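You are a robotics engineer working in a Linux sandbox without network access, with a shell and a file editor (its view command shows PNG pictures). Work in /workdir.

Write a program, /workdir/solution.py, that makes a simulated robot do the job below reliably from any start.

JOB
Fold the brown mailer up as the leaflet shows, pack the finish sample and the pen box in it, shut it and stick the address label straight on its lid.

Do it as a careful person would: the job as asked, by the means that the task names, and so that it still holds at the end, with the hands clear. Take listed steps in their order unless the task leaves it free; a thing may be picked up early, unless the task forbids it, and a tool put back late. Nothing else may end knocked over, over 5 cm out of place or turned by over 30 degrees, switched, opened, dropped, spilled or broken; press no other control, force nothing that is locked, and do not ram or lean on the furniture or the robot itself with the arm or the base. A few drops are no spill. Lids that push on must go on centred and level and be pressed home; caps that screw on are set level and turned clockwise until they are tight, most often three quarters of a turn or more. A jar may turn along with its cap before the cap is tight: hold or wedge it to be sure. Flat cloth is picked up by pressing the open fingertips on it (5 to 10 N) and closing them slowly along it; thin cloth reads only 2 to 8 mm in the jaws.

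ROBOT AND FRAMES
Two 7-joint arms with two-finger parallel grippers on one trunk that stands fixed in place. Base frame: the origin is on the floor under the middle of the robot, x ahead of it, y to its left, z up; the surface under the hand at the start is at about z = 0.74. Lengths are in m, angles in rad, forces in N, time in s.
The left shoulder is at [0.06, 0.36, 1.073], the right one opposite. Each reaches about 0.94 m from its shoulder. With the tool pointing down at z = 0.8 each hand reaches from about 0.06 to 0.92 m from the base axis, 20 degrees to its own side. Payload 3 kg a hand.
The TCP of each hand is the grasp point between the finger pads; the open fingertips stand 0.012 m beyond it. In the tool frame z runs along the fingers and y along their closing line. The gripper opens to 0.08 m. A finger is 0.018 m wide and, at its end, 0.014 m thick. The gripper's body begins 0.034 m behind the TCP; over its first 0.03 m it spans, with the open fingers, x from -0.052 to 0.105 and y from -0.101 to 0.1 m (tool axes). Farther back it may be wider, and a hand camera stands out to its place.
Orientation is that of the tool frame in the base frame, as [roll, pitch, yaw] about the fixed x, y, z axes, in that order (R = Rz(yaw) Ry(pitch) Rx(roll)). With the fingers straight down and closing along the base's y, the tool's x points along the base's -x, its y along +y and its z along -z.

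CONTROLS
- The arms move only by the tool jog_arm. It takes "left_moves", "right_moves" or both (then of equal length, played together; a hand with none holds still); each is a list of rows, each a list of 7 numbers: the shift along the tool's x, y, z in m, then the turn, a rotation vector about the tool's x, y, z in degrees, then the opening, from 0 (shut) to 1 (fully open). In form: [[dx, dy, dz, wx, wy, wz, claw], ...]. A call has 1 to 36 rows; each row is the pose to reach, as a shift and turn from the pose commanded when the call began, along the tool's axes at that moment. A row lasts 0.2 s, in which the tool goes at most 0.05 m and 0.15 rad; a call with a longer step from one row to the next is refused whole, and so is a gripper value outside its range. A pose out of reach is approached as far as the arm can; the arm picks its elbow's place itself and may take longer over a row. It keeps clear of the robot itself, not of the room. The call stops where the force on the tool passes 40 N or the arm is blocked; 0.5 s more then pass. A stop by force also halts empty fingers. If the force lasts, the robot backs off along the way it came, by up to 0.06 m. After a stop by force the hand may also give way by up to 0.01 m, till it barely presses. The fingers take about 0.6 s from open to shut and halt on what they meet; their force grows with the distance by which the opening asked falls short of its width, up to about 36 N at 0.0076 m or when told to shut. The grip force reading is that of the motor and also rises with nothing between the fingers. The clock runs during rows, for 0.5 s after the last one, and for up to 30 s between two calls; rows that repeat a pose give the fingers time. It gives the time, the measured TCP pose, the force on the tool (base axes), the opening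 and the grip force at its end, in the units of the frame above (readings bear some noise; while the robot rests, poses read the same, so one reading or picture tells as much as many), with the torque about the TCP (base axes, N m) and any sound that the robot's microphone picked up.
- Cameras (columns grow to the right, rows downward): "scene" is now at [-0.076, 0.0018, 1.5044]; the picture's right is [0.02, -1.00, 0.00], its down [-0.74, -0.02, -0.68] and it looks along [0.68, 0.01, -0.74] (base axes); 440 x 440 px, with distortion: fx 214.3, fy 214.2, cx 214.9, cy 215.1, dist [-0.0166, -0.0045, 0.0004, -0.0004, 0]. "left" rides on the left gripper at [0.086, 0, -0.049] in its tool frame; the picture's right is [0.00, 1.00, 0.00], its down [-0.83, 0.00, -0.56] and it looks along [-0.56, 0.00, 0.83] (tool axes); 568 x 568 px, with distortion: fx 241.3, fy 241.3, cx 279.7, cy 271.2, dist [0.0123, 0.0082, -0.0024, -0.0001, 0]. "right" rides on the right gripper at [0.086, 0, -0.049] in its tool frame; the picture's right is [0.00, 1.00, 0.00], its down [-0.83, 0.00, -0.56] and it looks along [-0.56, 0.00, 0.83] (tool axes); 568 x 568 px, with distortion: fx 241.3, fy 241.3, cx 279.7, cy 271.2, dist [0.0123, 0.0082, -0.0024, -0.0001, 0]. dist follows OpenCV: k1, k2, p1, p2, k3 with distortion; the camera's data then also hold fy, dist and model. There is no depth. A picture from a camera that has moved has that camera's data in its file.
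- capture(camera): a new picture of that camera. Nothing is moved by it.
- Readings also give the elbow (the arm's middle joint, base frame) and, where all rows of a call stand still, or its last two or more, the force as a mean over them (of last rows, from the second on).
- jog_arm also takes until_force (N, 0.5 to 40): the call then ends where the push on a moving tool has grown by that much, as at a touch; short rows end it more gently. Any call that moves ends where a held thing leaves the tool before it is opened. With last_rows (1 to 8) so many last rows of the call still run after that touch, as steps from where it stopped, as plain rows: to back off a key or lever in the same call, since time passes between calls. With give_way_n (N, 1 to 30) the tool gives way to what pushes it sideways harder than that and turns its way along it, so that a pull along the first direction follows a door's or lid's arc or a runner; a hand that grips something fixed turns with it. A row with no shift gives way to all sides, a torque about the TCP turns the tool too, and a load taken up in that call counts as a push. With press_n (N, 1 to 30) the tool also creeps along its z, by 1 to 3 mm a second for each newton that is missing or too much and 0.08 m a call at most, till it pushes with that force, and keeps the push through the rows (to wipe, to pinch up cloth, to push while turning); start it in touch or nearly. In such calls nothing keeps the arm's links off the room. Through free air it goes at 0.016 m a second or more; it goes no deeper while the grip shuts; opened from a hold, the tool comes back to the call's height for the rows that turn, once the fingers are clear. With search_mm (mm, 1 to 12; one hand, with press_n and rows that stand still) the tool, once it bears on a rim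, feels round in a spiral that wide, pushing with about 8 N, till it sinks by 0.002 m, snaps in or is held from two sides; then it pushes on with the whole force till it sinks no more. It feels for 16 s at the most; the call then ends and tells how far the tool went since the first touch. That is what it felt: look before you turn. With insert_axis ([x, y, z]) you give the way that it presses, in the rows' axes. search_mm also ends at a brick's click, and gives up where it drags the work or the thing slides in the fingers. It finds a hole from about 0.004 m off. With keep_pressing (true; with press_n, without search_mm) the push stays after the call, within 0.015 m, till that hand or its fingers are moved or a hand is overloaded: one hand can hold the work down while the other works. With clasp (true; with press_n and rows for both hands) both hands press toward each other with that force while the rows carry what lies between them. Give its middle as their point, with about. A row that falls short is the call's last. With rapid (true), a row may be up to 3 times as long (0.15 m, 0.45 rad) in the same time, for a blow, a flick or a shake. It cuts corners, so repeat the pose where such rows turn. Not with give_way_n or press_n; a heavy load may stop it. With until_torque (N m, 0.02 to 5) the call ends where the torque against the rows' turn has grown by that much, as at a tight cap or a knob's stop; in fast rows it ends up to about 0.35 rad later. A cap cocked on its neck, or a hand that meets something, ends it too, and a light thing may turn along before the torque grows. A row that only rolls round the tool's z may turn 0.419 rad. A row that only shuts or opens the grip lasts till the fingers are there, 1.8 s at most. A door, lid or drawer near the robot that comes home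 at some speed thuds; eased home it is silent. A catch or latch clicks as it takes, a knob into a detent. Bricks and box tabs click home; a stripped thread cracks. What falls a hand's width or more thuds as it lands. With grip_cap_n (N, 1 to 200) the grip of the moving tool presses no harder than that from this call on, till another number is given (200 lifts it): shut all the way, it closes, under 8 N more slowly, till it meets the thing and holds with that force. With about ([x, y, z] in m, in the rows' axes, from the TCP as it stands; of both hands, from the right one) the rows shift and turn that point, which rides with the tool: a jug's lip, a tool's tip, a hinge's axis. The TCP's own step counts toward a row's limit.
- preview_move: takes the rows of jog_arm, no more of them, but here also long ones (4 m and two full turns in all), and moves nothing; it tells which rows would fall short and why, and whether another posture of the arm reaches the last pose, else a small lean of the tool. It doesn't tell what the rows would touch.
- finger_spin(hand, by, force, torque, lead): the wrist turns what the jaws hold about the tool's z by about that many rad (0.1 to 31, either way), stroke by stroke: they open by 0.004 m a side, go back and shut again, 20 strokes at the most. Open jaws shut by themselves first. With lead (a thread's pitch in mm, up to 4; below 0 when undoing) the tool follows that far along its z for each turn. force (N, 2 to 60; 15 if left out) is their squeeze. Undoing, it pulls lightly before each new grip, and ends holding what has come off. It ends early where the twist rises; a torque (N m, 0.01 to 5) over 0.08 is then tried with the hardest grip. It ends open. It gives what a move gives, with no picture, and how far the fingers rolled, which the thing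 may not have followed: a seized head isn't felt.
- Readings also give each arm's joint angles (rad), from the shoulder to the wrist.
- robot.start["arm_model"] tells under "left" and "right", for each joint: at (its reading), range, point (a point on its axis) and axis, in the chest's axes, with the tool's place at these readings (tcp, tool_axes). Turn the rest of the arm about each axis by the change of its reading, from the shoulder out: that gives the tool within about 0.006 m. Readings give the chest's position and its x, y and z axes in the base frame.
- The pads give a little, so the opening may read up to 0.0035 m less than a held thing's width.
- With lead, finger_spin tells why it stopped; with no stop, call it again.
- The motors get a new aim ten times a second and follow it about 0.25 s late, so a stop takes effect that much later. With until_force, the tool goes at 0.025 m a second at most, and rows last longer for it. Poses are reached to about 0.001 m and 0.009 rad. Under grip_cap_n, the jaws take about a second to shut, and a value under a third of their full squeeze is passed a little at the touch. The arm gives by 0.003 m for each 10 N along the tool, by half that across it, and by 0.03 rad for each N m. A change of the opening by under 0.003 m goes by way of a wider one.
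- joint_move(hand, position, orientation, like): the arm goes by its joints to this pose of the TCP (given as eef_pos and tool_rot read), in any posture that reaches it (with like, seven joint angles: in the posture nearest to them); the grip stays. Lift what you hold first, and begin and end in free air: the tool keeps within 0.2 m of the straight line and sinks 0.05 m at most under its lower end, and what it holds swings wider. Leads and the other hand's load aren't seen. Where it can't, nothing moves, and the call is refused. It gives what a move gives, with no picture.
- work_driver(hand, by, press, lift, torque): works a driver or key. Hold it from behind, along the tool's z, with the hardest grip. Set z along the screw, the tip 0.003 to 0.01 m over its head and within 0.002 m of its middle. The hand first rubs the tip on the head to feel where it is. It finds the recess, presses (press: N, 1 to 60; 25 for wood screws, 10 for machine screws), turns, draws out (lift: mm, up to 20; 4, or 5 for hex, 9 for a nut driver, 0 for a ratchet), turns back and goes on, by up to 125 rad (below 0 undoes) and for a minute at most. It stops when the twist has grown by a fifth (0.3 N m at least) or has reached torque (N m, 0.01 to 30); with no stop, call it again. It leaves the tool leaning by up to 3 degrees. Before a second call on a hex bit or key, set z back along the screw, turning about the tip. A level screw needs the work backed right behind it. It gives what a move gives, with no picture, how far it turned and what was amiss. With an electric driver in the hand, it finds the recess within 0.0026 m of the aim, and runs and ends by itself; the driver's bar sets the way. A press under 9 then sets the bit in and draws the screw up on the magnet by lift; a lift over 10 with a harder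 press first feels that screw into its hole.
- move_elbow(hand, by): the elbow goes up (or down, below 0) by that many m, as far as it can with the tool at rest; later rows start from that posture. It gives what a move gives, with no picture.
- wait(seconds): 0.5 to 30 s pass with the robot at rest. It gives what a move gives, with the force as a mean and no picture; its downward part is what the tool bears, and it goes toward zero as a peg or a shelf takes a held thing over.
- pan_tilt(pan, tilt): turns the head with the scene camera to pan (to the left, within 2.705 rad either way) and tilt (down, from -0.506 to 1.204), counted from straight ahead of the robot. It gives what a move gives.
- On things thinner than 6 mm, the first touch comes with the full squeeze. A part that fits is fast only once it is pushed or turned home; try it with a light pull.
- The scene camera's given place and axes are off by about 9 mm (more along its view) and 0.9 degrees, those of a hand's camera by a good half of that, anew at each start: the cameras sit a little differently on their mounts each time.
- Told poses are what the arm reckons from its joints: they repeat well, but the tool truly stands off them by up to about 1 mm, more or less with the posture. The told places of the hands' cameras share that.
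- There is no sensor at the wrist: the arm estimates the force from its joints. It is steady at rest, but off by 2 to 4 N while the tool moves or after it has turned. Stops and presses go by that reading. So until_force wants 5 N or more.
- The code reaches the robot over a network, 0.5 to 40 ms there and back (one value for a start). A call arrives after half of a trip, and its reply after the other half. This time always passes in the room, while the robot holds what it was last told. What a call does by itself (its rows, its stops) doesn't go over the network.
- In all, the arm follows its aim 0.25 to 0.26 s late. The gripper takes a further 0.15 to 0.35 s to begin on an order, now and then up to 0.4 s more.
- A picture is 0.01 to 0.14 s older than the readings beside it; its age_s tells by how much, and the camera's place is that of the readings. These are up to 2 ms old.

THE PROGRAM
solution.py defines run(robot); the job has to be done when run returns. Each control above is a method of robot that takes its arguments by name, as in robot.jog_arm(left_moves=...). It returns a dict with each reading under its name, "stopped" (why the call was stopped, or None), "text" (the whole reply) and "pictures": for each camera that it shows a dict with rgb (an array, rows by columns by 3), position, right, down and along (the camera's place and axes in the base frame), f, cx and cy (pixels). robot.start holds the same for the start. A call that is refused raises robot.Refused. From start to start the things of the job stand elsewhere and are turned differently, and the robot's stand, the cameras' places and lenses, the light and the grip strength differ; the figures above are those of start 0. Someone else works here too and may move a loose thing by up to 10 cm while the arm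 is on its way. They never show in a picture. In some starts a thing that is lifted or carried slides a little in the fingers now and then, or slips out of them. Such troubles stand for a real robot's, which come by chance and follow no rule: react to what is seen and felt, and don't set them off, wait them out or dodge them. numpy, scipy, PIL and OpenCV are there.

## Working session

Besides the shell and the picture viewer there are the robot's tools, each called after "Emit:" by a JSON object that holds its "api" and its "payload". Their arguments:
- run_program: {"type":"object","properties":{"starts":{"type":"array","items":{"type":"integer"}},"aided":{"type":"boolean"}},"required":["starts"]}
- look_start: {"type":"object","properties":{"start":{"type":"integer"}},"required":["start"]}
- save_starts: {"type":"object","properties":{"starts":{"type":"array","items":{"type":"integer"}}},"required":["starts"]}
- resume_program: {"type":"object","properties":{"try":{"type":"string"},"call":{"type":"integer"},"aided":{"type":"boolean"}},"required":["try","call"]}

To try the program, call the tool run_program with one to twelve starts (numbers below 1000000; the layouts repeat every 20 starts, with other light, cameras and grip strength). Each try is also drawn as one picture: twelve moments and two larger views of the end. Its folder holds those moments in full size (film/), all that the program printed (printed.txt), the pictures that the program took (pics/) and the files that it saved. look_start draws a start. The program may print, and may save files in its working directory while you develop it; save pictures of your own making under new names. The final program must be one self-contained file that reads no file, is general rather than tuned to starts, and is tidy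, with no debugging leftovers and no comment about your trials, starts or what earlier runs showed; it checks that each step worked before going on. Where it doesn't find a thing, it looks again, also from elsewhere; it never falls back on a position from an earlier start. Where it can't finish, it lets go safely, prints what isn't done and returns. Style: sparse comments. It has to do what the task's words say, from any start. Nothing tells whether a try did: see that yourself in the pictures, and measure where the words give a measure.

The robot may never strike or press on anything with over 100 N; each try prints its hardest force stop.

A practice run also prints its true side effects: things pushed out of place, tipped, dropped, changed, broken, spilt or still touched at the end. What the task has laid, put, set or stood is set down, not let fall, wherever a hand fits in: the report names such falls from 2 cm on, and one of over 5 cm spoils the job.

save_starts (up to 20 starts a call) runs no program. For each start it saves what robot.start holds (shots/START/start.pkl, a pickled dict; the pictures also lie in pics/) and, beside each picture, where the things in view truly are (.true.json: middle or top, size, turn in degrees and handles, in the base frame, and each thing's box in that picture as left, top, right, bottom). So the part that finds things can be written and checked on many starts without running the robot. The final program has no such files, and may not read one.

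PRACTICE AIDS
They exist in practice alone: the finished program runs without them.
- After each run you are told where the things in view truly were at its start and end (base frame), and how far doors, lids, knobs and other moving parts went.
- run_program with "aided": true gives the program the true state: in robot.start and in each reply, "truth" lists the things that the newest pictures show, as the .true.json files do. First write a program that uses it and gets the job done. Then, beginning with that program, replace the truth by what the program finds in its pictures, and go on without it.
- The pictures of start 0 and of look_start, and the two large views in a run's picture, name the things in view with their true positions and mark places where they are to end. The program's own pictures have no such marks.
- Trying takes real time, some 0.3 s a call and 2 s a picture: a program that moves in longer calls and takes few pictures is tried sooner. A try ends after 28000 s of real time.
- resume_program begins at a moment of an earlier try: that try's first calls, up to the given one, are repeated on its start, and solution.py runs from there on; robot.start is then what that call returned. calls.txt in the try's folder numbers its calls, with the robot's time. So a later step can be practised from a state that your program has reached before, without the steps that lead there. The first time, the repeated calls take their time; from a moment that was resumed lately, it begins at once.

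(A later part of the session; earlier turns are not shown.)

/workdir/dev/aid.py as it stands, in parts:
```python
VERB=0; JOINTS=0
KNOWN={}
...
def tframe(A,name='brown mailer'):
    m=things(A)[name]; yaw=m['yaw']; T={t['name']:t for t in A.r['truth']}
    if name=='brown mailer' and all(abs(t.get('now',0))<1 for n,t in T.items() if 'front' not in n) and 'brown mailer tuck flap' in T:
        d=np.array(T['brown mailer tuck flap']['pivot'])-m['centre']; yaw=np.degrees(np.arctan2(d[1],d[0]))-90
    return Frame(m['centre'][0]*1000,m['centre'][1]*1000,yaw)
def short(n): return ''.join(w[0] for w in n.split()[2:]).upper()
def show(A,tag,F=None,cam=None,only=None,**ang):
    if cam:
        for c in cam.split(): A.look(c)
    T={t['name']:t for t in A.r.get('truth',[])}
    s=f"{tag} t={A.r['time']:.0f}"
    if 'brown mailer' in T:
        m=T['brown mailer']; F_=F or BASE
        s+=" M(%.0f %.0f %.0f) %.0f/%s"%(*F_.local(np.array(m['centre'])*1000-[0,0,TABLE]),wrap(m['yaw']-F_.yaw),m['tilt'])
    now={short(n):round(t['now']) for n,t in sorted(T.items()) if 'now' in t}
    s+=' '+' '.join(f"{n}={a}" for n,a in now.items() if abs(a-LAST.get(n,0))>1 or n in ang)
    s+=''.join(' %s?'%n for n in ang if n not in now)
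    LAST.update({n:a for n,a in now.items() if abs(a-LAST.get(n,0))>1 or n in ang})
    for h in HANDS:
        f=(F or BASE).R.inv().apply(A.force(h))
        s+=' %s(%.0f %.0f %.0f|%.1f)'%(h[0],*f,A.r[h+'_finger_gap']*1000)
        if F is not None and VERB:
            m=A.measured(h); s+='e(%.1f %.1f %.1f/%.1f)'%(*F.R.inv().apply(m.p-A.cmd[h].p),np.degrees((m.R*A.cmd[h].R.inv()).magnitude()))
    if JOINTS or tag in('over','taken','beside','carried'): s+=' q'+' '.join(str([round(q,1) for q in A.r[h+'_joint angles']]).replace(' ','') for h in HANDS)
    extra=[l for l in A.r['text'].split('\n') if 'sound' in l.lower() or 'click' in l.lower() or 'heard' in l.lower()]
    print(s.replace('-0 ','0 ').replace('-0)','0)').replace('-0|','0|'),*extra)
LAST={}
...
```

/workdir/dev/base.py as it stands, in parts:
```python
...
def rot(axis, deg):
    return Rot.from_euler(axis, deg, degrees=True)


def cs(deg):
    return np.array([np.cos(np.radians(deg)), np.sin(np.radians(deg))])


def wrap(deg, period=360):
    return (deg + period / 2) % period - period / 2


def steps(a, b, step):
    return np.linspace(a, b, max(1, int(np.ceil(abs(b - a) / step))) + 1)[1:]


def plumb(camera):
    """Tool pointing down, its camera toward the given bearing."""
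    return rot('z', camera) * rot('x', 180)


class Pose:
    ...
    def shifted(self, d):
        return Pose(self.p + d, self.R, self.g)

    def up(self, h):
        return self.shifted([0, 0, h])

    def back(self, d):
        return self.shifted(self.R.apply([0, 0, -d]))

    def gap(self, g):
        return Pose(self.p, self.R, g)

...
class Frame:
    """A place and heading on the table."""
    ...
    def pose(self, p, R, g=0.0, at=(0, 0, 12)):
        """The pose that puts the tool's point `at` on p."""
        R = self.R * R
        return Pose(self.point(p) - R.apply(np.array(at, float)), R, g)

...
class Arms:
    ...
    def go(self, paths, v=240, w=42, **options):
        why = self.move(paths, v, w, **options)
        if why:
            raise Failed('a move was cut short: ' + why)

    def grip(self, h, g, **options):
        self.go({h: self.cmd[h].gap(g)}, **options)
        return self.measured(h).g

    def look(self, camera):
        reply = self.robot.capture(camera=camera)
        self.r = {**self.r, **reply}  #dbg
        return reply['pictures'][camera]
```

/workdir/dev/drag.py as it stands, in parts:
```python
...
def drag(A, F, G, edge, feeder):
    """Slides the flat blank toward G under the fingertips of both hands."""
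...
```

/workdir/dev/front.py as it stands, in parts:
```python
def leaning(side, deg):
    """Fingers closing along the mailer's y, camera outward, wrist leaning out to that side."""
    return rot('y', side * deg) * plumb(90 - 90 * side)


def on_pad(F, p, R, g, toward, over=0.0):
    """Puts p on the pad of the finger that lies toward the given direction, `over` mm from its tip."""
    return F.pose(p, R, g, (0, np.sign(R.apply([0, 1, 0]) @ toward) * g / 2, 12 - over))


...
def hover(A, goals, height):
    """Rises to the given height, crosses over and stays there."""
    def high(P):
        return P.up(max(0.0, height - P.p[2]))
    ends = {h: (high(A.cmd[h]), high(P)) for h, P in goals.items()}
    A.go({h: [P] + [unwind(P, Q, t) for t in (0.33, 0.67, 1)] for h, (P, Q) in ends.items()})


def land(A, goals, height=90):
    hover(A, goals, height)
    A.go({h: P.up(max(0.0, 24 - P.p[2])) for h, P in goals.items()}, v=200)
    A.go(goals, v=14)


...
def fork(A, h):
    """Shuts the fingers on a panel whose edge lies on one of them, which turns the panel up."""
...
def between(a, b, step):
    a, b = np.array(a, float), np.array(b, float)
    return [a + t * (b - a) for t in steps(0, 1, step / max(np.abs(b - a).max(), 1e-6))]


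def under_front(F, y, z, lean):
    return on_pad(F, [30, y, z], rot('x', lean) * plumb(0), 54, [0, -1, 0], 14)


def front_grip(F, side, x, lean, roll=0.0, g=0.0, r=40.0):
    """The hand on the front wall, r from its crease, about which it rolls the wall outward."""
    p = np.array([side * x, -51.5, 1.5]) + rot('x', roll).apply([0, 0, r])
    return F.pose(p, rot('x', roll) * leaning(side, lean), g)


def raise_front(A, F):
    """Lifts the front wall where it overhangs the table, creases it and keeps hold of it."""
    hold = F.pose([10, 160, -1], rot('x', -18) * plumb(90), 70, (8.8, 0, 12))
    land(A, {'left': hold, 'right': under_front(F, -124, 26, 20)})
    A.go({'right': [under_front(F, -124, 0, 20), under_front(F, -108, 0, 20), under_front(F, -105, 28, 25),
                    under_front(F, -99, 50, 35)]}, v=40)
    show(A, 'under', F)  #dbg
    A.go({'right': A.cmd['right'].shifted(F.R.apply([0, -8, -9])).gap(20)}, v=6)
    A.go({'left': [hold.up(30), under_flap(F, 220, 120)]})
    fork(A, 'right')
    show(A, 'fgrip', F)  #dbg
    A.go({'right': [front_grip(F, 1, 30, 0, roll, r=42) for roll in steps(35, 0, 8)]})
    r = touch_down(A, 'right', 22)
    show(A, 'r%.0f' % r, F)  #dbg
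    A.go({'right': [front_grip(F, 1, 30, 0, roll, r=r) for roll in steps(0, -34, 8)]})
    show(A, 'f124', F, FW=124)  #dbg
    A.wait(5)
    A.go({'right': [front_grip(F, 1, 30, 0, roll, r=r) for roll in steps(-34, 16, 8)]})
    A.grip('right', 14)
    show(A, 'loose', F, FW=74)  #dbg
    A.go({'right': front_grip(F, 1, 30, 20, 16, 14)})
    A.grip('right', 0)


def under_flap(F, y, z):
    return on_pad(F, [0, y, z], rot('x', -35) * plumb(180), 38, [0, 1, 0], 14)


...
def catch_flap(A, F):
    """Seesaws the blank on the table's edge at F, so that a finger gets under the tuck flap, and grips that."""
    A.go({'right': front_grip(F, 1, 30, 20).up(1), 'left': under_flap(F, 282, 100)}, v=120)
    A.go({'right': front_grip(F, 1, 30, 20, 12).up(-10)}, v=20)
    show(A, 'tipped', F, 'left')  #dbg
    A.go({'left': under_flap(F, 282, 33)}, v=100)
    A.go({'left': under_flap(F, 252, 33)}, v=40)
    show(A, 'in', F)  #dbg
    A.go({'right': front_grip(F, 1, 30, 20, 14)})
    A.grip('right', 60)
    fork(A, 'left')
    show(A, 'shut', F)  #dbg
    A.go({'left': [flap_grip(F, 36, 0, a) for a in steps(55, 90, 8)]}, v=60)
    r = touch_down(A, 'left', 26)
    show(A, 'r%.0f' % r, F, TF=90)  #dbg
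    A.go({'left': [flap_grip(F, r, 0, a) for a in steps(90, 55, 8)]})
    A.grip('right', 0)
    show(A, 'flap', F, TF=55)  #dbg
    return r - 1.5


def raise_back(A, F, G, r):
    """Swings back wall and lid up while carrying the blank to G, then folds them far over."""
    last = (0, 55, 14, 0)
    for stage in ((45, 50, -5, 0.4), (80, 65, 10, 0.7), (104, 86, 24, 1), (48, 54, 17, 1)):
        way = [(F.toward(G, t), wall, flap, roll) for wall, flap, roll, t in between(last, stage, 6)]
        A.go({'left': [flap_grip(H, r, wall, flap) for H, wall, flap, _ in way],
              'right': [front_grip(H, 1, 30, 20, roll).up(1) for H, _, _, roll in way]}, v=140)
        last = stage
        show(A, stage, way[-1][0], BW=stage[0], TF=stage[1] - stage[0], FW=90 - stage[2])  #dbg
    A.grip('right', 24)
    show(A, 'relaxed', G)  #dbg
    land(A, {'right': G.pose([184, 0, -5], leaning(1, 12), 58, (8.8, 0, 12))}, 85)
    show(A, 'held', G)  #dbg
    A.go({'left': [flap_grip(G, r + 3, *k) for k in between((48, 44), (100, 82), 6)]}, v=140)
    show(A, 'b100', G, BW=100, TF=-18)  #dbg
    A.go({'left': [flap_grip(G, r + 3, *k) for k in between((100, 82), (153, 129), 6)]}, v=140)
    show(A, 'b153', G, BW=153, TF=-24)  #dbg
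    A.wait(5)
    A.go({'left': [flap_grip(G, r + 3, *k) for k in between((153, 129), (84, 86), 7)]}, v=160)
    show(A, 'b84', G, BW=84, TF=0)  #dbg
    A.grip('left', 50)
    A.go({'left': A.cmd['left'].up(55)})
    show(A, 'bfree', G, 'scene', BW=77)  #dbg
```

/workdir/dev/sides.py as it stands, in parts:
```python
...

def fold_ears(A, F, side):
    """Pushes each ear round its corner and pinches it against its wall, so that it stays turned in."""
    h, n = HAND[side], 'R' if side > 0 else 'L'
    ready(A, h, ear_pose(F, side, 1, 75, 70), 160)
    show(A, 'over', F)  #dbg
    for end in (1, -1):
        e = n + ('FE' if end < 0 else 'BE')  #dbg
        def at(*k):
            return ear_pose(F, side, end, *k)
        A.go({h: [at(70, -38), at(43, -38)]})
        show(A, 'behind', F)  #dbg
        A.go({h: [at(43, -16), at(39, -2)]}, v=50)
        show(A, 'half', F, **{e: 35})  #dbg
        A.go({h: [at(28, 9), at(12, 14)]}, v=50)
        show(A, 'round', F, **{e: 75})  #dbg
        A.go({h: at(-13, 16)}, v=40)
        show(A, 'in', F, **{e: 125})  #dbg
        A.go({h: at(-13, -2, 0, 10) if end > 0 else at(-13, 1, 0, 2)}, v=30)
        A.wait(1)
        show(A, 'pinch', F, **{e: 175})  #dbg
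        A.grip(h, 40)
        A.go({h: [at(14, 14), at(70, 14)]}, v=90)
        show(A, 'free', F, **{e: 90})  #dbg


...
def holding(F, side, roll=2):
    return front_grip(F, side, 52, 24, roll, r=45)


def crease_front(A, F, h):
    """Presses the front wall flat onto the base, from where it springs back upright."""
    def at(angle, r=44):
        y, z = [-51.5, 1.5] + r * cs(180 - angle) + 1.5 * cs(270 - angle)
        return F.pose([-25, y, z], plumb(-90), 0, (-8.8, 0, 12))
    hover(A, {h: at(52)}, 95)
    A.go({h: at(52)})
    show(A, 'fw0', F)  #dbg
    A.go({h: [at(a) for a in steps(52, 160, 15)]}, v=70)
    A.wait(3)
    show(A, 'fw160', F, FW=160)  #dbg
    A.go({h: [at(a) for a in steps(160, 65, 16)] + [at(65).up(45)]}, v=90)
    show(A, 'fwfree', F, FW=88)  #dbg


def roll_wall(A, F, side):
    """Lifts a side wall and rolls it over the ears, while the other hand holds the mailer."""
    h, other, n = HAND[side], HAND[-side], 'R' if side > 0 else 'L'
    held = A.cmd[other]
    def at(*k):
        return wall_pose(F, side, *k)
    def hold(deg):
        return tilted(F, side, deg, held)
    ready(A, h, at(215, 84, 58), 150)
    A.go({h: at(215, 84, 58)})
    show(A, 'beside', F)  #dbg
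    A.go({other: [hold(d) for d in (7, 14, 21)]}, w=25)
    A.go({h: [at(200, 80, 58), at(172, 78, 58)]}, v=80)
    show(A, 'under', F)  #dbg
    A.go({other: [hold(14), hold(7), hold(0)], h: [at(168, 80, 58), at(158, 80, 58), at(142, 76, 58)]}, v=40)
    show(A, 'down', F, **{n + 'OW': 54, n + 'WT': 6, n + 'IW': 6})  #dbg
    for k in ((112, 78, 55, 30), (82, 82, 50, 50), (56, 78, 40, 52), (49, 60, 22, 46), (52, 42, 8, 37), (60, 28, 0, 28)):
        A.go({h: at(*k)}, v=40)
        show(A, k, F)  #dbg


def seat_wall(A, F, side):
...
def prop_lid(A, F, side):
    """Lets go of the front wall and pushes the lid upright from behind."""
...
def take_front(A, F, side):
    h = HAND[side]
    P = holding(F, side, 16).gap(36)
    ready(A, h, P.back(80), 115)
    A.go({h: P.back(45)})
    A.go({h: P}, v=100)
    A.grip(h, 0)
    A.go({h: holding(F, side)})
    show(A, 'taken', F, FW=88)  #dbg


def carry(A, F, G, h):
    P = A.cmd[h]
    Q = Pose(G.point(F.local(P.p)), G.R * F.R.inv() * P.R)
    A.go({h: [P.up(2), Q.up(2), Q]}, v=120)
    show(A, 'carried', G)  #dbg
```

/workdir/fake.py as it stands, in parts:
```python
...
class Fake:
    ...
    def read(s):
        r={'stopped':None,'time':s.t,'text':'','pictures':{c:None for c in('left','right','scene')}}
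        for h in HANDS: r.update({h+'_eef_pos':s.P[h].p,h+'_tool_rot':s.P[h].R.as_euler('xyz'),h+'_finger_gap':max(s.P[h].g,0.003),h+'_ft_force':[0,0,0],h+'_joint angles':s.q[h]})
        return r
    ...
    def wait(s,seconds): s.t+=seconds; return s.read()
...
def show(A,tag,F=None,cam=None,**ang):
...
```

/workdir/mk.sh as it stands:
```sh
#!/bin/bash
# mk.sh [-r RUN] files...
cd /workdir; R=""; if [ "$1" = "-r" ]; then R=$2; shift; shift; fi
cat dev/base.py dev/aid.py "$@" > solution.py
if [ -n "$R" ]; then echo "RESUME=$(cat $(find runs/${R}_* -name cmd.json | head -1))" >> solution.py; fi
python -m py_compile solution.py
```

```bash
cd /workdir && python - <<'E'
s=open('dev/front.py').read()
a=s.index("def raise_front"); b=s.index("def under_flap")
s=s[:a]+'''def behind_front(F, angle):
    y, z = [-51.5, 1.5] + 46 * cs(180 - angle) + 1.5 * cs(270 - angle)
    return on_pad(F, [30, y, z], plumb(0), 36, [0, -1, 0])


def raise_front(A, F):
    """Lifts the front wall where it overhangs the table, creases it and keeps hold of it."""
    def pin(y):
        return F.pose([10, y, -2], rot('x', -18) * plumb(90), 70, (8.8, 0, 12))
    land(A, {'left': pin(160).up(1), 'right': under_front(F, -124, 26, 20)})
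    A.go({'right': [under_front(F, -124, 0, 20), under_front(F, -108, 0, 20), under_front(F, -105, 28, 25),
                    under_front(F, -99, 50, 35)]}, v=40)
    show(A, 'under', F)  #dbg
    A.go({'right': A.cmd['right'].shifted(F.R.apply([0, -8, -9])).gap(20)}, v=6)
    A.go({'left': [pin(160).up(30), pin(240).up(40)]})
    fork(A, 'right')
    show(A, 'fgrip', F)  #dbg
    A.go({'right': [front_grip(F, 1, 30, 0, roll, r=42) for roll in steps(35, 0, 8)]})
    r = touch_down(A, 'right', 22)
    show(A, 'r%.0f' % r, F)  #dbg
    A.go({'right': [front_grip(F, 1, 30, 0, roll, r=r) for roll in np.r_[steps(0, -32, 8), steps(-32, 22, 8)]]})
    show(A, 'f68', F, FW=68)  #dbg
    land(A, {'left': pin(186)}, 0)
    A.grip('right', 36)
    A.go({'right': behind_front(F, 60)})
    show(A, 'fw0', F)  #dbg
    A.go({'right': [behind_front(F, a) for a in steps(60, 162, 10)]}, v=42)
    A.wait(1)
    show(A, 'fw162', F, FW=162)  #dbg
    A.go({'right': [behind_front(F, a) for a in steps(162, 78, 14)] + [front_grip(F, 1, 30, 20, 0, 36)]}, v=70)
    show(A, 'loose', F, FW=90)  #dbg
    A.grip('right', 0)
    A.go({'left': [pin(186).up(30), under_flap(F, 240, 120)]})


'''+s[b:]
s=s.replace("A.go({'right': front_grip(F, 1, 30, 20, 14)})","A.go({'right': front_grip(F, 1, 30, 20)})")
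a=s.index("    last = (0, 55, 14, 0)"); b=s.index("        way = [(F.toward")
s=s[:a]+'''    last = (0, 55, 0, 0)
    for stage in ((45, 50, -8, 0.4), (86, 68, 3, 0.9), (42, 56, 2, 1)):
'''+s[b:]
s=s.replace("between((48, 44), (100, 82), 6)","between((42, 52), (100, 82), 6)").replace("(153, 129)","(147, 123)").replace("BW=153","BW=147").replace("(84, 86)","(82, 84)")
open('dev/front.py','w').write(s)
s=open('dev/sides.py').read()
a=s.index("def crease_front"); b=s.index("def roll_wall")
s=s[:a]+s[b:]
s=s.replace("holding(F, side, 16).gap(36)","holding(F, side).gap(36)").replace("    A.go({h: holding(F, side)})\n","")
open('dev/sides.py','w').write(s)
E
cat > dev/e1.py <<'E'
EDGE=243
SWING=Frame(440,125,-62); WORK=Frame(470,125,-90)
def park(A,I,T):
    R=plumb(0 if abs(wrap(I.yaw-150))<90 else 180); P=I.pose([0,0,5],R,80); Q=Pose([*T,P.p[2]+0.5],P.R,0)
    hover(A,{'left':P},70); A.go({'left':P},v=120); A.grip('left',0); hover(A,{'left':Q},60); A.go({'left':Q},v=60); A.grip('left',80); A.go({'left':A.cmd['left'].up(50)})
def part1(A,F):
    raise_front(A,F); F=Frame(EDGE+8,80,-90); r=catch_flap(A,F); raise_back(A,F,SWING,r)
def part2(A):
    G=WORK
    A.go({'left':SWING.pose([-30,-90,140],plumb(-135))})
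    take_front(A,SWING,-1); A.go({'right':A.cmd['right'].up(120)}); carry(A,SWING,G,'left')
    fold_ears(A,G,1); A.grip('left',36); A.go({'left':A.cmd['left'].back(50).shifted([0,60,0])}); take_front(A,G,1); fold_ears(A,G,-1)
    roll_wall(A,G,-1); prop_lid(A,G,1); seat_wall(A,G,-1)
def trial(robot):
    A=Arms(robot); F=tframe(A); feeder=Frame(469,-252,-100); G=Frame(EDGE+72,80,-90)
    park(A,tframe(A,'pen box'),(680,400)); park(A,tframe(A,'finish sample'),(600,480))
    for i in range(5):
        if np.linalg.norm(F.o-G.o)<8 and abs(wrap(F.yaw-G.yaw))<3: break
        drag(A,F,G,EDGE,feeder); A.look('scene'); F=tframe(A); show(A,'now',G)
    part1(A,F); part2(A)
def dry(robot,F):
    global touch_down,fork,EDGE
    touch_down=lambda A,h,d:28 if h=='right' else 23; fork=lambda A,h:A.grip(h,0)
    EDGE=F.o[0]; robot.extra={"feeder":(F.o[1]/1000,-.250,-100),"leaflet":(EDGE/1000+.572,.008,-94)}
    A=Arms(robot); part1(A,Frame(EDGE+72,80,-90)); part2(A)
E
./mk.sh dev/drag.py dev/front.py dev/sides.py dev/e1.py; python fake.py 205 520 0 | grep -v 'LW=\|IW='; python fake.py 340 420 0 | head -12
```

```text
under t=11 n=45 left UNREACH j2 0.204@30 l.fore/r.l6=-102@24 l.fore/r.j6=-67@44 l.fore/r.pilot=-21@44 l.fore/r.fore=-20@34 l.fore/r.l7=-14@21 r.fin+/table=-1@34
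fgrip t=15 n=15 left UNREACH j2 0.204@13 l.fore/r.l6=-90@0 l.fore/r.j6=-78@12 l.fore/r.fore=-31@13 l.fore/r.pilot=-21@0 l.fore/r.l7=-4@0 l.fore/r.body=0@6
r28 t=17 n=5 l.fore/r.l6=-93@2 l.fore/r.j6=-67@0 l.fore/r.fore=-23@0 l.fore/r.pilot=0@1 l.fore/r.l7=8@2
f68 t=20 n=11 l.fore/r.l6=-79@9 l.fore/r.j6=-49@10 l.fore/r.fore=-11@10
fw0 t=25 n=14 left UNREACH j7 0.203@9 l.fore/r.l6=-86@7 l.fore/r.j6=-53@8 l.fore/r.fore=-15@6 l.fore/r.pilot=0@5 l.fore/r.l7=9@7
fw162 t=29 n=11 l.fore/r.l6=-72@3 l.fore/r.j6=0@3
loose t=31 n=9 l.fore/r.l6=-72@4 l.fore/r.j6=11@3
tipped t=37 n=21 left UNREACH j2 0.479@15 r.tip-/FW=-7@20 r.fin-/FW=-7@20 l.fore/r.l6=-3@1
in t=40 n=8 left UNREACH j2 0.511@7 r.tip-/FW=-7@0 r.fin-/FW=-7@0
shut t=42 n=4 left UNREACH j2 0.511@3 r.tip-/FW=-8@0 r.fin-/FW=0@0 l.fore/r.l6=10@1
r23 t=44 n=5 left UNREACH j2 0.514@4 l.fore/r.l6=10@1
flap t=46 n=6 left UNREACH j2 0.516@4 l.fore/r.l6=4@2 l.body/table=5@4
(45, 50, -8, 0.4) t=48 n=8 left UNREACH j2 0.449@7 l.fore/r.l6=7@0
(86, 68, 3, 0.9) t=50 n=7 left UNREACH j2 0.481@6
(42, 56, 2, 1) t=52 n=8 left UNREACH j2 0.504@7
b100 t=60 n=10 left UNREACH j2 0.488@9
b153 t=62 n=8 left UNREACH j2 0.530@7
b84 t=69 n=10 left UNREACH j2 0.509@9 l.fin-/TF=1@9
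bfree t=71 n=3 left UNREACH j2 0.465@2
behind t=87 n=5 r.body/leaflet=-6@3
pinch t=103 n=4 r.tip-/FW=-3@3 r.fin-/FW=5@3 r.fin-/RFE=5@3
pinch t=136 n=4 l.tip+/FW=-3@3 l.fin+/FW=5@3 l.fin+/LFE=5@3
under t=146 n=9 r.tip-/RFE=-6@5 r.fin-/RFE=0@2
down t=148 n=6 r.fin-/RFE=0@1
total 166
under t=11 n=45 left UNREACH j2 0.216@30 l.fore/r.l6=-89@44 l.fore/r.j6=-66@25 l.fore/r.fore=-60@25 l.fore/r.pilot=-15@44 l.fore/r.l7=-9@22 r.fin+/table=-1@34
fgrip t=15 n=15 left UNREACH j2 0.417@13 l.fore/r.fore=-109@12 l.fore/r.l6=-89@0 l.fore/r.j6=-79@13 l.fore/r.pilot=-15@0 l.fore/r.l7=-7@0 l.fore/r.body=6@0
r28 t=17 n=5 l.fore/r.fore=-87@0 l.fore/r.j6=-81@4 l.fore/r.l6=-42@0 l.j6/r.l6=-8@4 l.j6/r.j6=2@4 l.j6/r.fore=11@4
f68 t=20 n=11 l.fore/r.fore=-100@6 l.j6/r.fore=-92@3 l.fore/r.j6=-69@7 l.j6/r.j6=-50@3 l.j6/r.l6=-40@1 l.fore/r.l6=-32@10
fw0 t=25 n=14 left UNREACH j7 0.216@9 l.fore/r.fore=-95@1 l.fore/r.l6=-79@2 l.fore/r.j6=-62@1 l.fore/r.l7=0@4 l.j6/r.j6=5@1 l.fore/r.pilot=10@8
fw162 t=29 n=11 l.fore/r.l6=-56@0 l.fore/r.j6=-14@4 l.fore/r.l7=0@6
loose t=31 n=9 l.fore/r.l6=-55@5 l.fore/r.j6=-14@3 l.fore/r.l7=0@3
tipped t=37 n=21 left UNREACH j2 0.481@15 l.fore/r.l6=-72@2 l.j6/r.l6=-49@2 l.fore/r.j6=-47@2 l.fore/r.fore=-31@2 l.j6/r.j6=-11@2 l.j6/r.fore=-8@2
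in t=40 n=8 left UNREACH j2 0.516@7 r.tip-/FW=-7@0 r.fin-/FW=-7@0
shut t=42 n=4 left UNREACH j2 0.516@3 r.tip-/FW=-8@0 r.fin-/FW=0@0
r23 t=44 n=5 left UNREACH j2 0.568@4
flap t=46 n=6 left UNREACH j2 0.522@4 l.body/table=5@4
```

```bash
cd /workdir && python - <<'E'
s=open('dev/front.py').read()
s=s.replace("""    def pin(y):
        return F.pose([10, y, -2], rot('x', -18) * plumb(90), 70, (8.8, 0, 12))
""","""    pin = F.pose([-25, 195, -2], leaning(-1, 18), 56, (8.8, 0, 12))
""").replace("pin(160).up(1)","pin.up(1)").replace("[pin(160).up(30), pin(240).up(40)]","pin.up(20)").replace("pin(186)","pin")
open('dev/front.py','w').write(s)
s=open('dev/e1.py').read()
s=s.replace("G=WORK","G=Frame(np.clip(EDGE+227,430,480),125,-90)").replace("; WORK=Frame(470,125,-90)","")
open('dev/e1.py','w').write(s)
E
./mk.sh dev/drag.py dev/front.py dev/sides.py dev/e1.py; python fake.py 205 520 0 | grep -v 'LW=\|IW='; python fake.py 340 420 0 | grep -v 'LW=\|IW='
```

```text
under t=9 n=33 r.fin+/table=-1@22
f68 t=17 n=11 l.j6/r.l6=-14@3
fw162 t=26 n=11 l.j6/r.pilot=10@7
loose t=28 n=9 l.j6/r.pilot=10@1
tipped t=33 n=15 r.tip-/FW=-7@14 r.fin-/FW=-7@14
in t=36 n=8 r.tip-/FW=-7@0 r.fin-/FW=-7@0
shut t=38 n=4 r.tip-/FW=-8@0 r.fin-/FW=0@0
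flap t=42 n=6 l.body/table=5@4
b84 t=65 n=10 l.fin-/TF=1@9
pinch t=99 n=4 r.tip-/FW=-3@3 r.fin-/FW=5@3 r.fin-/RFE=5@3
over t=114 n=17 left near j4
pinch t=132 n=4 l.tip+/FW=-3@3 l.fin+/FW=5@3 l.fin+/LFE=5@3
under t=142 n=9 r.tip-/RFE=-6@5 r.fin-/RFE=0@2
down t=144 n=6 r.fin-/RFE=3@1
total 162
under t=9 n=33 r.fin+/table=-1@22
tipped t=33 n=15 r.tip-/FW=-7@14 r.fin-/FW=-7@14
in t=36 n=8 r.tip-/FW=-7@0 r.fin-/FW=-7@0
shut t=38 n=4 r.tip-/FW=-8@0 r.fin-/FW=0@0
flap t=42 n=6 l.body/table=0@4
b84 t=65 n=10 l.fin-/TF=1@9
pinch t=99 n=4 r.tip-/FW=-3@3 r.fin-/FW=5@3 r.fin-/RFE=5@3
pinch t=132 n=4 l.tip+/FW=-3@3 l.fin+/LFE=0@3 l.fin+/FW=5@3
under t=142 n=9 r.tip-/RFE=-6@5 r.fin-/RFE=3@2
down t=144 n=6 r.fin-/RFE=3@1
total 162
```

```bash
cd /workdir && python - <<'E'
s=open('dev/front.py').read()
s=s.replace("A.go({'left': pin.up(20)})","A.go({'left': [pin.up(20), pin.shifted(F.R.apply([-50, 30, 30]))]})")
s=s.replace("steps(90, 55, 8)","steps(90, 62, 8)").replace("last = (0, 55, 0, 0)","last = (0, 62, 0, 0)").replace("TF=55","TF=62")
open('dev/front.py','w').write(s)
E
./mk.sh dev/drag.py dev/front.py dev/sides.py dev/e1.py; python fake.py 205 520 0 | grep -v 'LW=\|IW=' | head -5
```

```text
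under t=9 n=33 r.fin+/table=-1@22
fw162 t=26 n=11 l.j6/r.pilot=10@7
loose t=29 n=9 l.j6/r.pilot=10@1
tipped t=34 n=15 r.tip-/FW=-7@14 r.fin-/FW=-7@14
in t=36 n=8 r.tip-/FW=-7@0 r.fin-/FW=-7@0
```

Emit:
{"api": "run_program", "payload": {"starts": [16], "aided": true}}

```text
start 16: the program ran to its end; ended at 69 s after 41 calls; force stops 1, the hardest at 41 N; side effects: parcel front is still touched; parcel lid is still touched; parcel flap is still touched; picture: runs/047_start16/film.png
truly, at the start (base frame, m): brown mailer middle [0.455, 0.114, 0.741], turned -66.0 degrees; finish sample middle [0.369, 0.372, 0.748], turned 56.0 degrees; brown mailer inside top [0.458, 0.116, 0.743], turned -66.0 degrees; pen box middle [0.522, 0.359, 0.748], turned -124.0 degrees; address label middle [0.426, -0.245, 0.815], turned -100.0 degrees; leaflet middle [0.815, 0.008, 0.873], turned -94.0 degrees; brown mailer left lid wing middle [0.563, 0.265, 0.741], turned to 0.0 degrees (shut 90.0, open 0.0); brown mailer left back ear middle [0.485, 0.24, 0.741], turned to 0.0 degrees (shut 90.0, open 0.0); brown mailer right inner wall middle [0.528, -0.048, 0.741], turned to -0.0 degrees (shut 90.0, open 0.0); brown mailer left inner wall middle [0.382, 0.276, 0.741], turned to -0.0 degrees (shut 90.0, open 0.0); brown mailer right back ear middle [0.569, 0.053, 0.741], turned to 0.0 degrees (shut 90.0, open 0.0); brown mailer right wall top middle [0.514, -0.019, 0.741], turned to -0.0 degrees (shut 90.0, open 0.0); brown mailer right lid wing middle [0.64, 0.094, 0.741], turned to 0.0 degrees (shut 90.0, open 0.0); brown mailer left wall top middle [0.395, 0.247, 0.741], turned to -0.0 degrees (shut 90.0, open 0.0); brown mailer right outer wall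 middle [0.501, 0.011, 0.741], turned to -0.0 degrees (shut 90.0, open 0.0); brown mailer left outer wall middle [0.408, 0.217, 0.741], turned to -0.0 degrees (shut 90.0, open 0.0)
truly, at the end (base frame, m): brown mailer middle [0.341, 0.081, 0.741], turned -86.0 degrees; finish sample middle [0.6, 0.481, 0.748], turned 56.0 degrees; brown mailer inside top [0.345, 0.081, 0.743], turned -86.0 degrees; address label middle [0.426, -0.245, 0.815], turned -100.0 degrees; brown mailer lid middle [0.502, 0.091, 0.742], turned to -0.0 degrees (shut 90.0, open 0.0); brown mailer front wall middle [0.306, 0.078, 0.766], turned to 122.5 degrees (shut 90.0, open 0.0); brown mailer tuck flap middle [0.577, 0.096, 0.742], turned to 0.1 degrees (shut 90.0, open 0.0); brown mailer right front ear middle [0.312, -0.024, 0.765], turned to -0.3 degrees (shut 90.0, open 0.0); brown mailer left lid wing middle [0.495, 0.185, 0.742], turned to 0.6 degrees (shut 90.0, open 0.0); brown mailer right outer wall middle [0.349, -0.032, 0.742], turned to 0.0 degrees (shut 90.0, open 0.0); brown mailer back wall middle [0.422, 0.086, 0.742], turned to -0.0 degrees (shut 90.0, open 0.0); brown mailer right lid wing middle [0.508, -0.002, 0.742], turned to 1.0 degrees (shut 90.0, open 0.0); brown mailer right wall top middle [0.351, -0.065, 0.742], turned to 0.4 degrees (shut 90.0, open 0.0); brown mailer right back ear middle [0.428, -0.016, 0.742], turned to 0.1 degrees (shut 90.0, open 0.0); brown mailer left back ear middle [0.414, 0.188, 0.742], turned to 0.4 degrees (shut 90.0, open 0.0); brown mailer left front ear middle [0.298, 0.18, 0.765], turned to -0.3 degrees (shut 90.0, open 0.0)
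truly, parts that move: brown mailer left lid wing turns from 90 (shut) to 0 (open) degrees: 0 at the start, 0 to 0.6 on the way, 0.6 at the end; brown mailer left back ear turns from 90 (shut) to 0 (open) degrees: 0 at the start, 0 to 0.4 on the way, 0.4 at the end; brown mailer right inner wall turns from 90 (shut) to 0 (open) degrees: -0 at the start, -0 to -0 on the way, -0 at the end; brown mailer left inner wall turns from 90 (shut) to 0 (open) degrees: -0 at the start, -0 to -0 on the way, -0 at the end; brown mailer right back ear turns from 90 (shut) to 0 (open) degrees: 0 at the start, 0 to 0.1 on the way, 0.1 at the end; brown mailer right wall top turns from 90 (shut) to 0 (open) degrees: -0 at the start, -0 to 0.5 on the way, 0.4 at the end; brown mailer right lid wing turns from 90 (shut) to 0 (open) degrees: 0 at the start, 0 to 1 on the way, 1 at the end; brown mailer left wall top turns from 90 (shut) to 0 (open) degrees: -0 at the start, -0 to 0.7 on the way, 0.7 at the end
pressed t=28 M(0 0 1) 0/0  l(0 1 13|0.0) r(0 -2 14|0.0)
dragged t=39 M(0 9 1) 2/0  l(-2 8 9|0.0) r(1 5 14|0.0)
now t=40 M(0 7 2) 2/0  l(0 3 0|0.0) r(-2 -1 3|0.0)
under t=48 M(0 4 23) 0/15 BW=7 FW=2 L=8 l(-1 1 8|55.8) r(2 -4 4|54.8)
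fgrip t=54 M(1 -8 11) 0/9 FW=45 L=2 l(2 3 -1|55.8) r(1 1 4|2.6)
STOP 57.8 stopped in row 9 (right hand): the force on the tool changed by as much as was asked; the  [] []
r33 t=58 M(0 2 2) 0/0 BW=0 FW=89 l(0 2 -1|55.8) r(0 0 1|2.6)
f68 t=61 M(1 -1 2) 0/0 FW=68 L=0 l(2 0 -2|55.8) r(0 1 2|2.6)
fw0 t=66 M(1 -2 5) 0/3 FW=64 l(-2 -2 13|55.8) r(2 1 1|35.6)
STOP 69.3 stopped in row 11 (right hand): the force on the tool passed its limit at 41 N (the readin [] []
FAILED a move was cut short: stopped in row 11 (right hand): the force on the
```

```bash
cd /workdir && tail -9 runs/037_start16/printed.txt | cut -c1-130; for r in 038 039 040 041; do echo $r; cat runs/${r}_start16/printed.txt | cut -c1-125 | head -24; done
```

```text
(112, 78, 55, 30) t=212 M(0 1 2) 0/0 RIW=4 ROW=74 RWT=5 l(-1 -2 1|2.6) r(-1 -3 -6|30.0)
(82, 80, 50, 50) t=213 M(0 1 2) 0/0 RFE=102 RIW=7 ROW=92 RWT=9 l(-3 -3 2|2.6) r(0 -1 -5|49.8)
(56, 76, 40, 52) t=214 M(-1 1 2) 1/0 RBE=102 RFE=132 RIW=10 RWT=46 l(-3 -4 1|2.6) r(3 -2 -4|53.8)
(48, 60, 22, 46) t=216 M(0 1 1) 0/0 RBE=106 RFE=98 RIW=21 RWT=74 l(-1 -4 2|2.6) r(1 -1 -2|45.9)
(52, 42, 8, 36) t=217 M(1 1 1) 0/0 BW=74 RBE=88 RFE=94 RIW=67 ROW=87 RWT=65 l(-1 -3 2|2.6) r(0 -1 -2|36.0)
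(58, 36, 0, 29) t=219 M(0 1 1) 0/0 RFE=92 RIW=84 RWT=61 l(-2 -3 1|2.6) r(1 -1 -2|29.4)
pinch t=222 M(0 1 2) 0/0 RBE=90 RFE=90 RIW=122 ROW=90 RWT=56 l(-2 -3 1|2.6) r(2 -1 -3|8.9)
open t=223 M(1 1 2) 0/0 RIW=109 RWT=46 l(0 -2 1|2.6) r(-1 0 -3|30.0)
off t=224 M(0 1 2) 0/0 L=7 RBE=87 RIW=65 ROW=50 RWT=36 l(-2 -3 1|2.6) r(0 0 -6|29.7)
038
low t=221 M(0 1 1) 0/0 BW=74 FW=84 LBE=96 LFE=98 LOW=7 RBE=89 RFE=90 RIW=106 ROW=89 RWT=54 l(-2 -3 1|2.6) r(-2 0 4|21.8)
near t=222 M(1 1 1) 0/0 BW=75 RIW=116 ROW=90 RWT=54 l(2 -3 1|2.6) r(-2 0 0|14.5)
21 t=223 M(1 1 1) 0/0 BW=75 RIW=116 ROW=90 RWT=54 l(1 -2 0|2.6) r(2 -2 7|14.5)
   z 26.1
19 t=224 M(1 1 1) 0/0 BW=75 RIW=116 ROW=90 RWT=55 l(1 -2 0|2.6) r(3 -3 12|14.2)
   z 26.0
17 t=225 M(1 1 1) 0/0 BW=76 RIW=116 ROW=90 RWT=55 l(1 -2 0|2.6) r(4 -4 14|13.9)
   z 25.8
15 t=226 M(1 1 1) 0/0 BW=76 RIW=116 ROW=90 RWT=57 l(0 -2 -1|2.6) r(2 -1 11|13.9)
   z 21.7
13 t=227 M(1 1 1) 0/0 BW=76 RIW=116 ROW=90 RWT=54 l(0 -1 -1|2.6) r(-2 -3 11|16.2)
   z 19.7
11 t=228 M(1 1 1) 0/0 BW=77 RIW=115 ROW=90 RWT=54 l(0 -2 -1|2.6) r(-2 -2 13|16.5)
   z 19.7
pinch t=229 M(1 1 1) 0/0 BW=77 RIW=116 ROW=90 RWT=55 l(0 -2 1|2.6) r(1 -2 14|14.9)
open t=232 M(1 1 2) 0/0 BW=78 RIW=113 ROW=90 RWT=48 l(1 -3 1|2.6) r(-1 -3 -2|30.4)
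off t=232 M(0 1 2) 0/0 BW=78 RBE=87 RIW=77 ROW=78 RWT=38 l(0 -4 1|2.6) r(2 0 -4|30.4)
039
low t=220 M(2 0 2) 0/0 BW=74 FW=89 LBE=96 LFE=98 LOW=7 L=7 RBE=89 RFE=92 RIW=99 ROW=89 RWT=56 l(2 -2 2|2.6) r(-2 -1 -1|27.1)
   z 30.1 f 2
pinch t=222 M(0 0 2) 0/0 BW=75 RFE=90 RIW=122 ROW=90 RWT=57 l(-1 -3 2|2.6) r(2 0 -3|8.6)
   z 30.2 f 35
27 t=223 M(0 0 1) 0/0 BW=75 RIW=122 ROW=90 RWT=57 l(-2 -2 0|2.6) r(4 -2 4|8.9)
   z 30.1 f 35
24 t=224 M(0 0 1) 0/0 BW=75 RIW=122 ROW=90 RWT=56 l(-3 -2 1|2.6) r(6 -4 10|8.9)
   z 30.1 f 35
21 t=225 M(0 0 1) 0/0 BW=76 RIW=122 ROW=90 RWT=56 l(-3 -2 1|2.6) r(8 -3 16|8.9)
   z 30.1 f 35
loose t=228 M(2 0 2) 0/0 BW=76 RIW=122 ROW=90 RWT=45 l(3 -1 0|2.6) r(-4 -1 -3|15.8)
   z 30.8 f 7
pushed t=235 M(1 -9 3) 6/1 BW=78 FW=80 L=20 RIW=122 ROW=90 RWT=49 TF=10 l(-2 -1 2|0.0) r(2 -2 -3|15.5)
   z 30.6 f 6
pinch t=239 M(-1 -7 2) 3/0 BW=87 FW=78 L=9 RIW=122 ROW=90 RWT=56 TF=5 l(-1 -1 3|0.0) r(2 -3 -3|8.9)
   z 30.3 f 35
27 t=240 M(-2 -7 2) 3/0 BW=87 RIW=122 ROW=90 RWT=57 l(-3 -1 1|0.0) r(4 -5 4|8.9)
   z 30.1 f 35
24 t=241 M(-2 -7 2) 3/0 BW=87 RIW=122 ROW=90 RWT=58 l(-4 0 1|0.0) r(6 -5 10|8.9)
   z 30.0 f 35
21 t=242 M(-2 -7 2) 3/0 BW=87 RIW=122 ROW=90 RWT=58 l(-4 0 1|0.0) r(8 -7 16|8.9)
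   z 29.9 f 35
loose t=244 M(0 -7 2) 5/0 BW=88 RIW=119 ROW=90 RWT=53 l(-3 -4 2|0.0) r(1 -1 -4|13.5)
   z 30.1 f 3
040
low t=220 M(0 0 1) 0/0 BW=74 FW=89 LBE=96 LFE=98 LOW=7 L=7 RBE=89 RFE=92 RIW=99 ROW=89 RWT=56 l(1 -5 0|2.6) r(-2 0 0|26.7)
   z 29.9 f 1 []
pinch t=223 M(2 0 2) -1/0 BW=75 RIW=110 ROW=89 RWT=52 l(5 -3 0|2.6) r(-4 -1 -3|20.5)
   z 29.2 f 5 []
22 t=225 M(2 0 1) -1/0 BW=75 RIW=111 ROW=89 RWT=52 l(3 -2 0|2.6) r(-5 0 5|20.1)
   z 26.8 f 4 []
18 t=226 M(2 0 1) -1/0 BW=75 RIW=112 ROW=89 RWT=52 l(4 -3 -1|2.6) r(-4 -1 5|20.5)
   z 22.8 f 5 []
15 t=227 M(2 0 1) -1/0 BW=75 RIW=113 ROW=90 RWT=52 l(4 -2 -1|2.6) r(-6 0 4|20.8)
   z 19.9 f 7 []
12 t=228 M(2 0 1) -1/0 BW=76 RIW=113 ROW=89 RWT=51 l(3 -2 -1|2.6) r(-2 -4 13|21.5)
   z 19.9 f 9 []
9 t=228 M(2 0 1) -1/0 BW=76 RIW=112 ROW=89 RWT=52 l(4 -2 -1|2.6) r(0 -5 18|21.5)
   z 19.8 f 8 []
eased t=230 M(2 0 2) -1/0 BW=76 RIW=112 ROW=89 RWT=52 l(3 -3 1|2.6) r(-2 -1 -2|21.5)
   z 19.7 f 7 []
open t=232 M(0 0 2) 0/0 BW=76 RIW=109 ROW=89 RWT=50 l(2 -3 1|2.6) r(0 -1 -3|31.4)
off t=233 M(1 1 2) 0/0 BW=76 RBE=87 RIW=71 ROW=65 RWT=39 l(0 -4 1|2.6) r(1 0 -5|32.3)
041
pinch t=239 M(0 -8 2) 4/0 BW=87 FW=78 LBE=96 LFE=98 LOW=6 L=9 RBE=90 RFE=90 RIW=122 ROW=90 RWT=53 TF=7 l(-1 -3 2|0.0) r(1 -1 
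   z 28.4 f 7
22 t=241 M(0 -7 2) 4/0 BW=87 RIW=121 ROW=90 RWT=54 l(-3 -2 1|0.0) r(5 -2 4|12.2)
   z 26.4 f 7
18 t=242 M(0 -7 1) 4/0 BW=87 RIW=121 ROW=90 RWT=56 l(-1 -2 2|0.0) r(2 -1 4|11.9)
   z 21.1 f 6
15 t=243 M(0 -7 1) 4/0 BW=87 RIW=122 ROW=90 RWT=55 l(-1 -2 2|0.0) r(1 -1 5|12.2)
   z 19.6 f 6
12 t=244 M(0 -7 1) 4/0 BW=87 RIW=121 ROW=90 RWT=55 l(-2 -2 2|0.0) r(3 -3 11|12.2)
   z 19.5 f 6
9 t=244 M(-1 -7 1) 4/0 BW=87 RIW=121 ROW=90 RWT=56 l(-3 -2 2|0.0) r(5 -5 18|12.2)
   z 19.4 f 5
eased t=245 M(0 -7 2) 4/0 BW=87 RIW=120 ROW=90 RWT=56 l(-3 -2 3|0.0) r(1 -2 -2|11.9)
   z 19.5 f 5
open t=246 M(4 -8 1) 5/0 BW=87 RIW=108 ROW=89 RWT=52 l(-2 -2 2|0.0) r(1 -1 -2|30.0)
off t=247 M(14 -9 29) 7/12 BW=88 RIW=103 ROW=89 RWT=49 TF=9 l(-3 -3 2|0.0) r(1 -1 -4|30.4)
```

```bash
cd /workdir && tail -14 runs/047_start16/calls.txt | tr '\n' ';'
python - <<'E'
s=open('dev/sides.py').read()
s=s.replace("def fold_ears(A, F, side):","def fold_ears(A, F, side, ends=(1, -1)):").replace("for end in (1, -1):","for end in ends:")
open('dev/sides.py','w').write(s)
s=open('dev/aid.py').read()
s=s.replace("""    LAST.update({n:a""","""    if FINE: s+=' ['+' '.join('%.1f'%t['now'] for k in FINE for n,t in T.items() if short(n)==k)+']'
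    LAST.update({n:a""").replace("VERB=0; JOINTS=0","VERB=0; JOINTS=0; FINE=[]").replace("""if abs(a-LAST.get(n,0))>1 or n in ang)
    s+=''""","""if (abs(a-LAST.get(n,0))>1 or n in ang) and n not in FINE)
    s+=''""")
open('dev/aid.py','w').write(s)
E
cat > dev/e4.py <<'E'
EDGE=243
_t=tilted
def tilted(F,side,deg,P): return _t(F,side,deg,P).up(deg*0.7)
def trial(robot):
    A=Arms(robot); F=tframe(A); G=Frame(430,125,-90)
    A.go({'left':G.pose([-200,-20,160],plumb(180))})
    A.grip('right',24); A.go({'right':holding(F,1,22).gap(24)}); A.grip('right',0); A.go({'right':holding(F,1,3)})
    carry(A,F,G,'right'); fold_ears(A,G,-1,(-1,)); A.go({'right':holding(G,1,0)})
    FINE.extend(['LOW','LWT','LIW'])
    roll_wall(A,G,-1); seat_wall(A,G,-1)
E
./mk.sh -r 047 dev/front.py dev/sides.py dev/e4.py
```

```text
28 52.8 s jog_arm;29 53.9 s jog_arm;30 55.4 s jog_arm;31 57.8 s jog_arm;32 60.7 s jog_arm;33 62.0 s jog_arm;34 62.7 s jog_arm;35 64.2 s jog_arm;36 65.3 s jog_arm;37 66.4 s jog_arm;38 69.3 s jog_arm;39 69.3 s capture;40 69.3 s capture;41 69.3 s capture;
```

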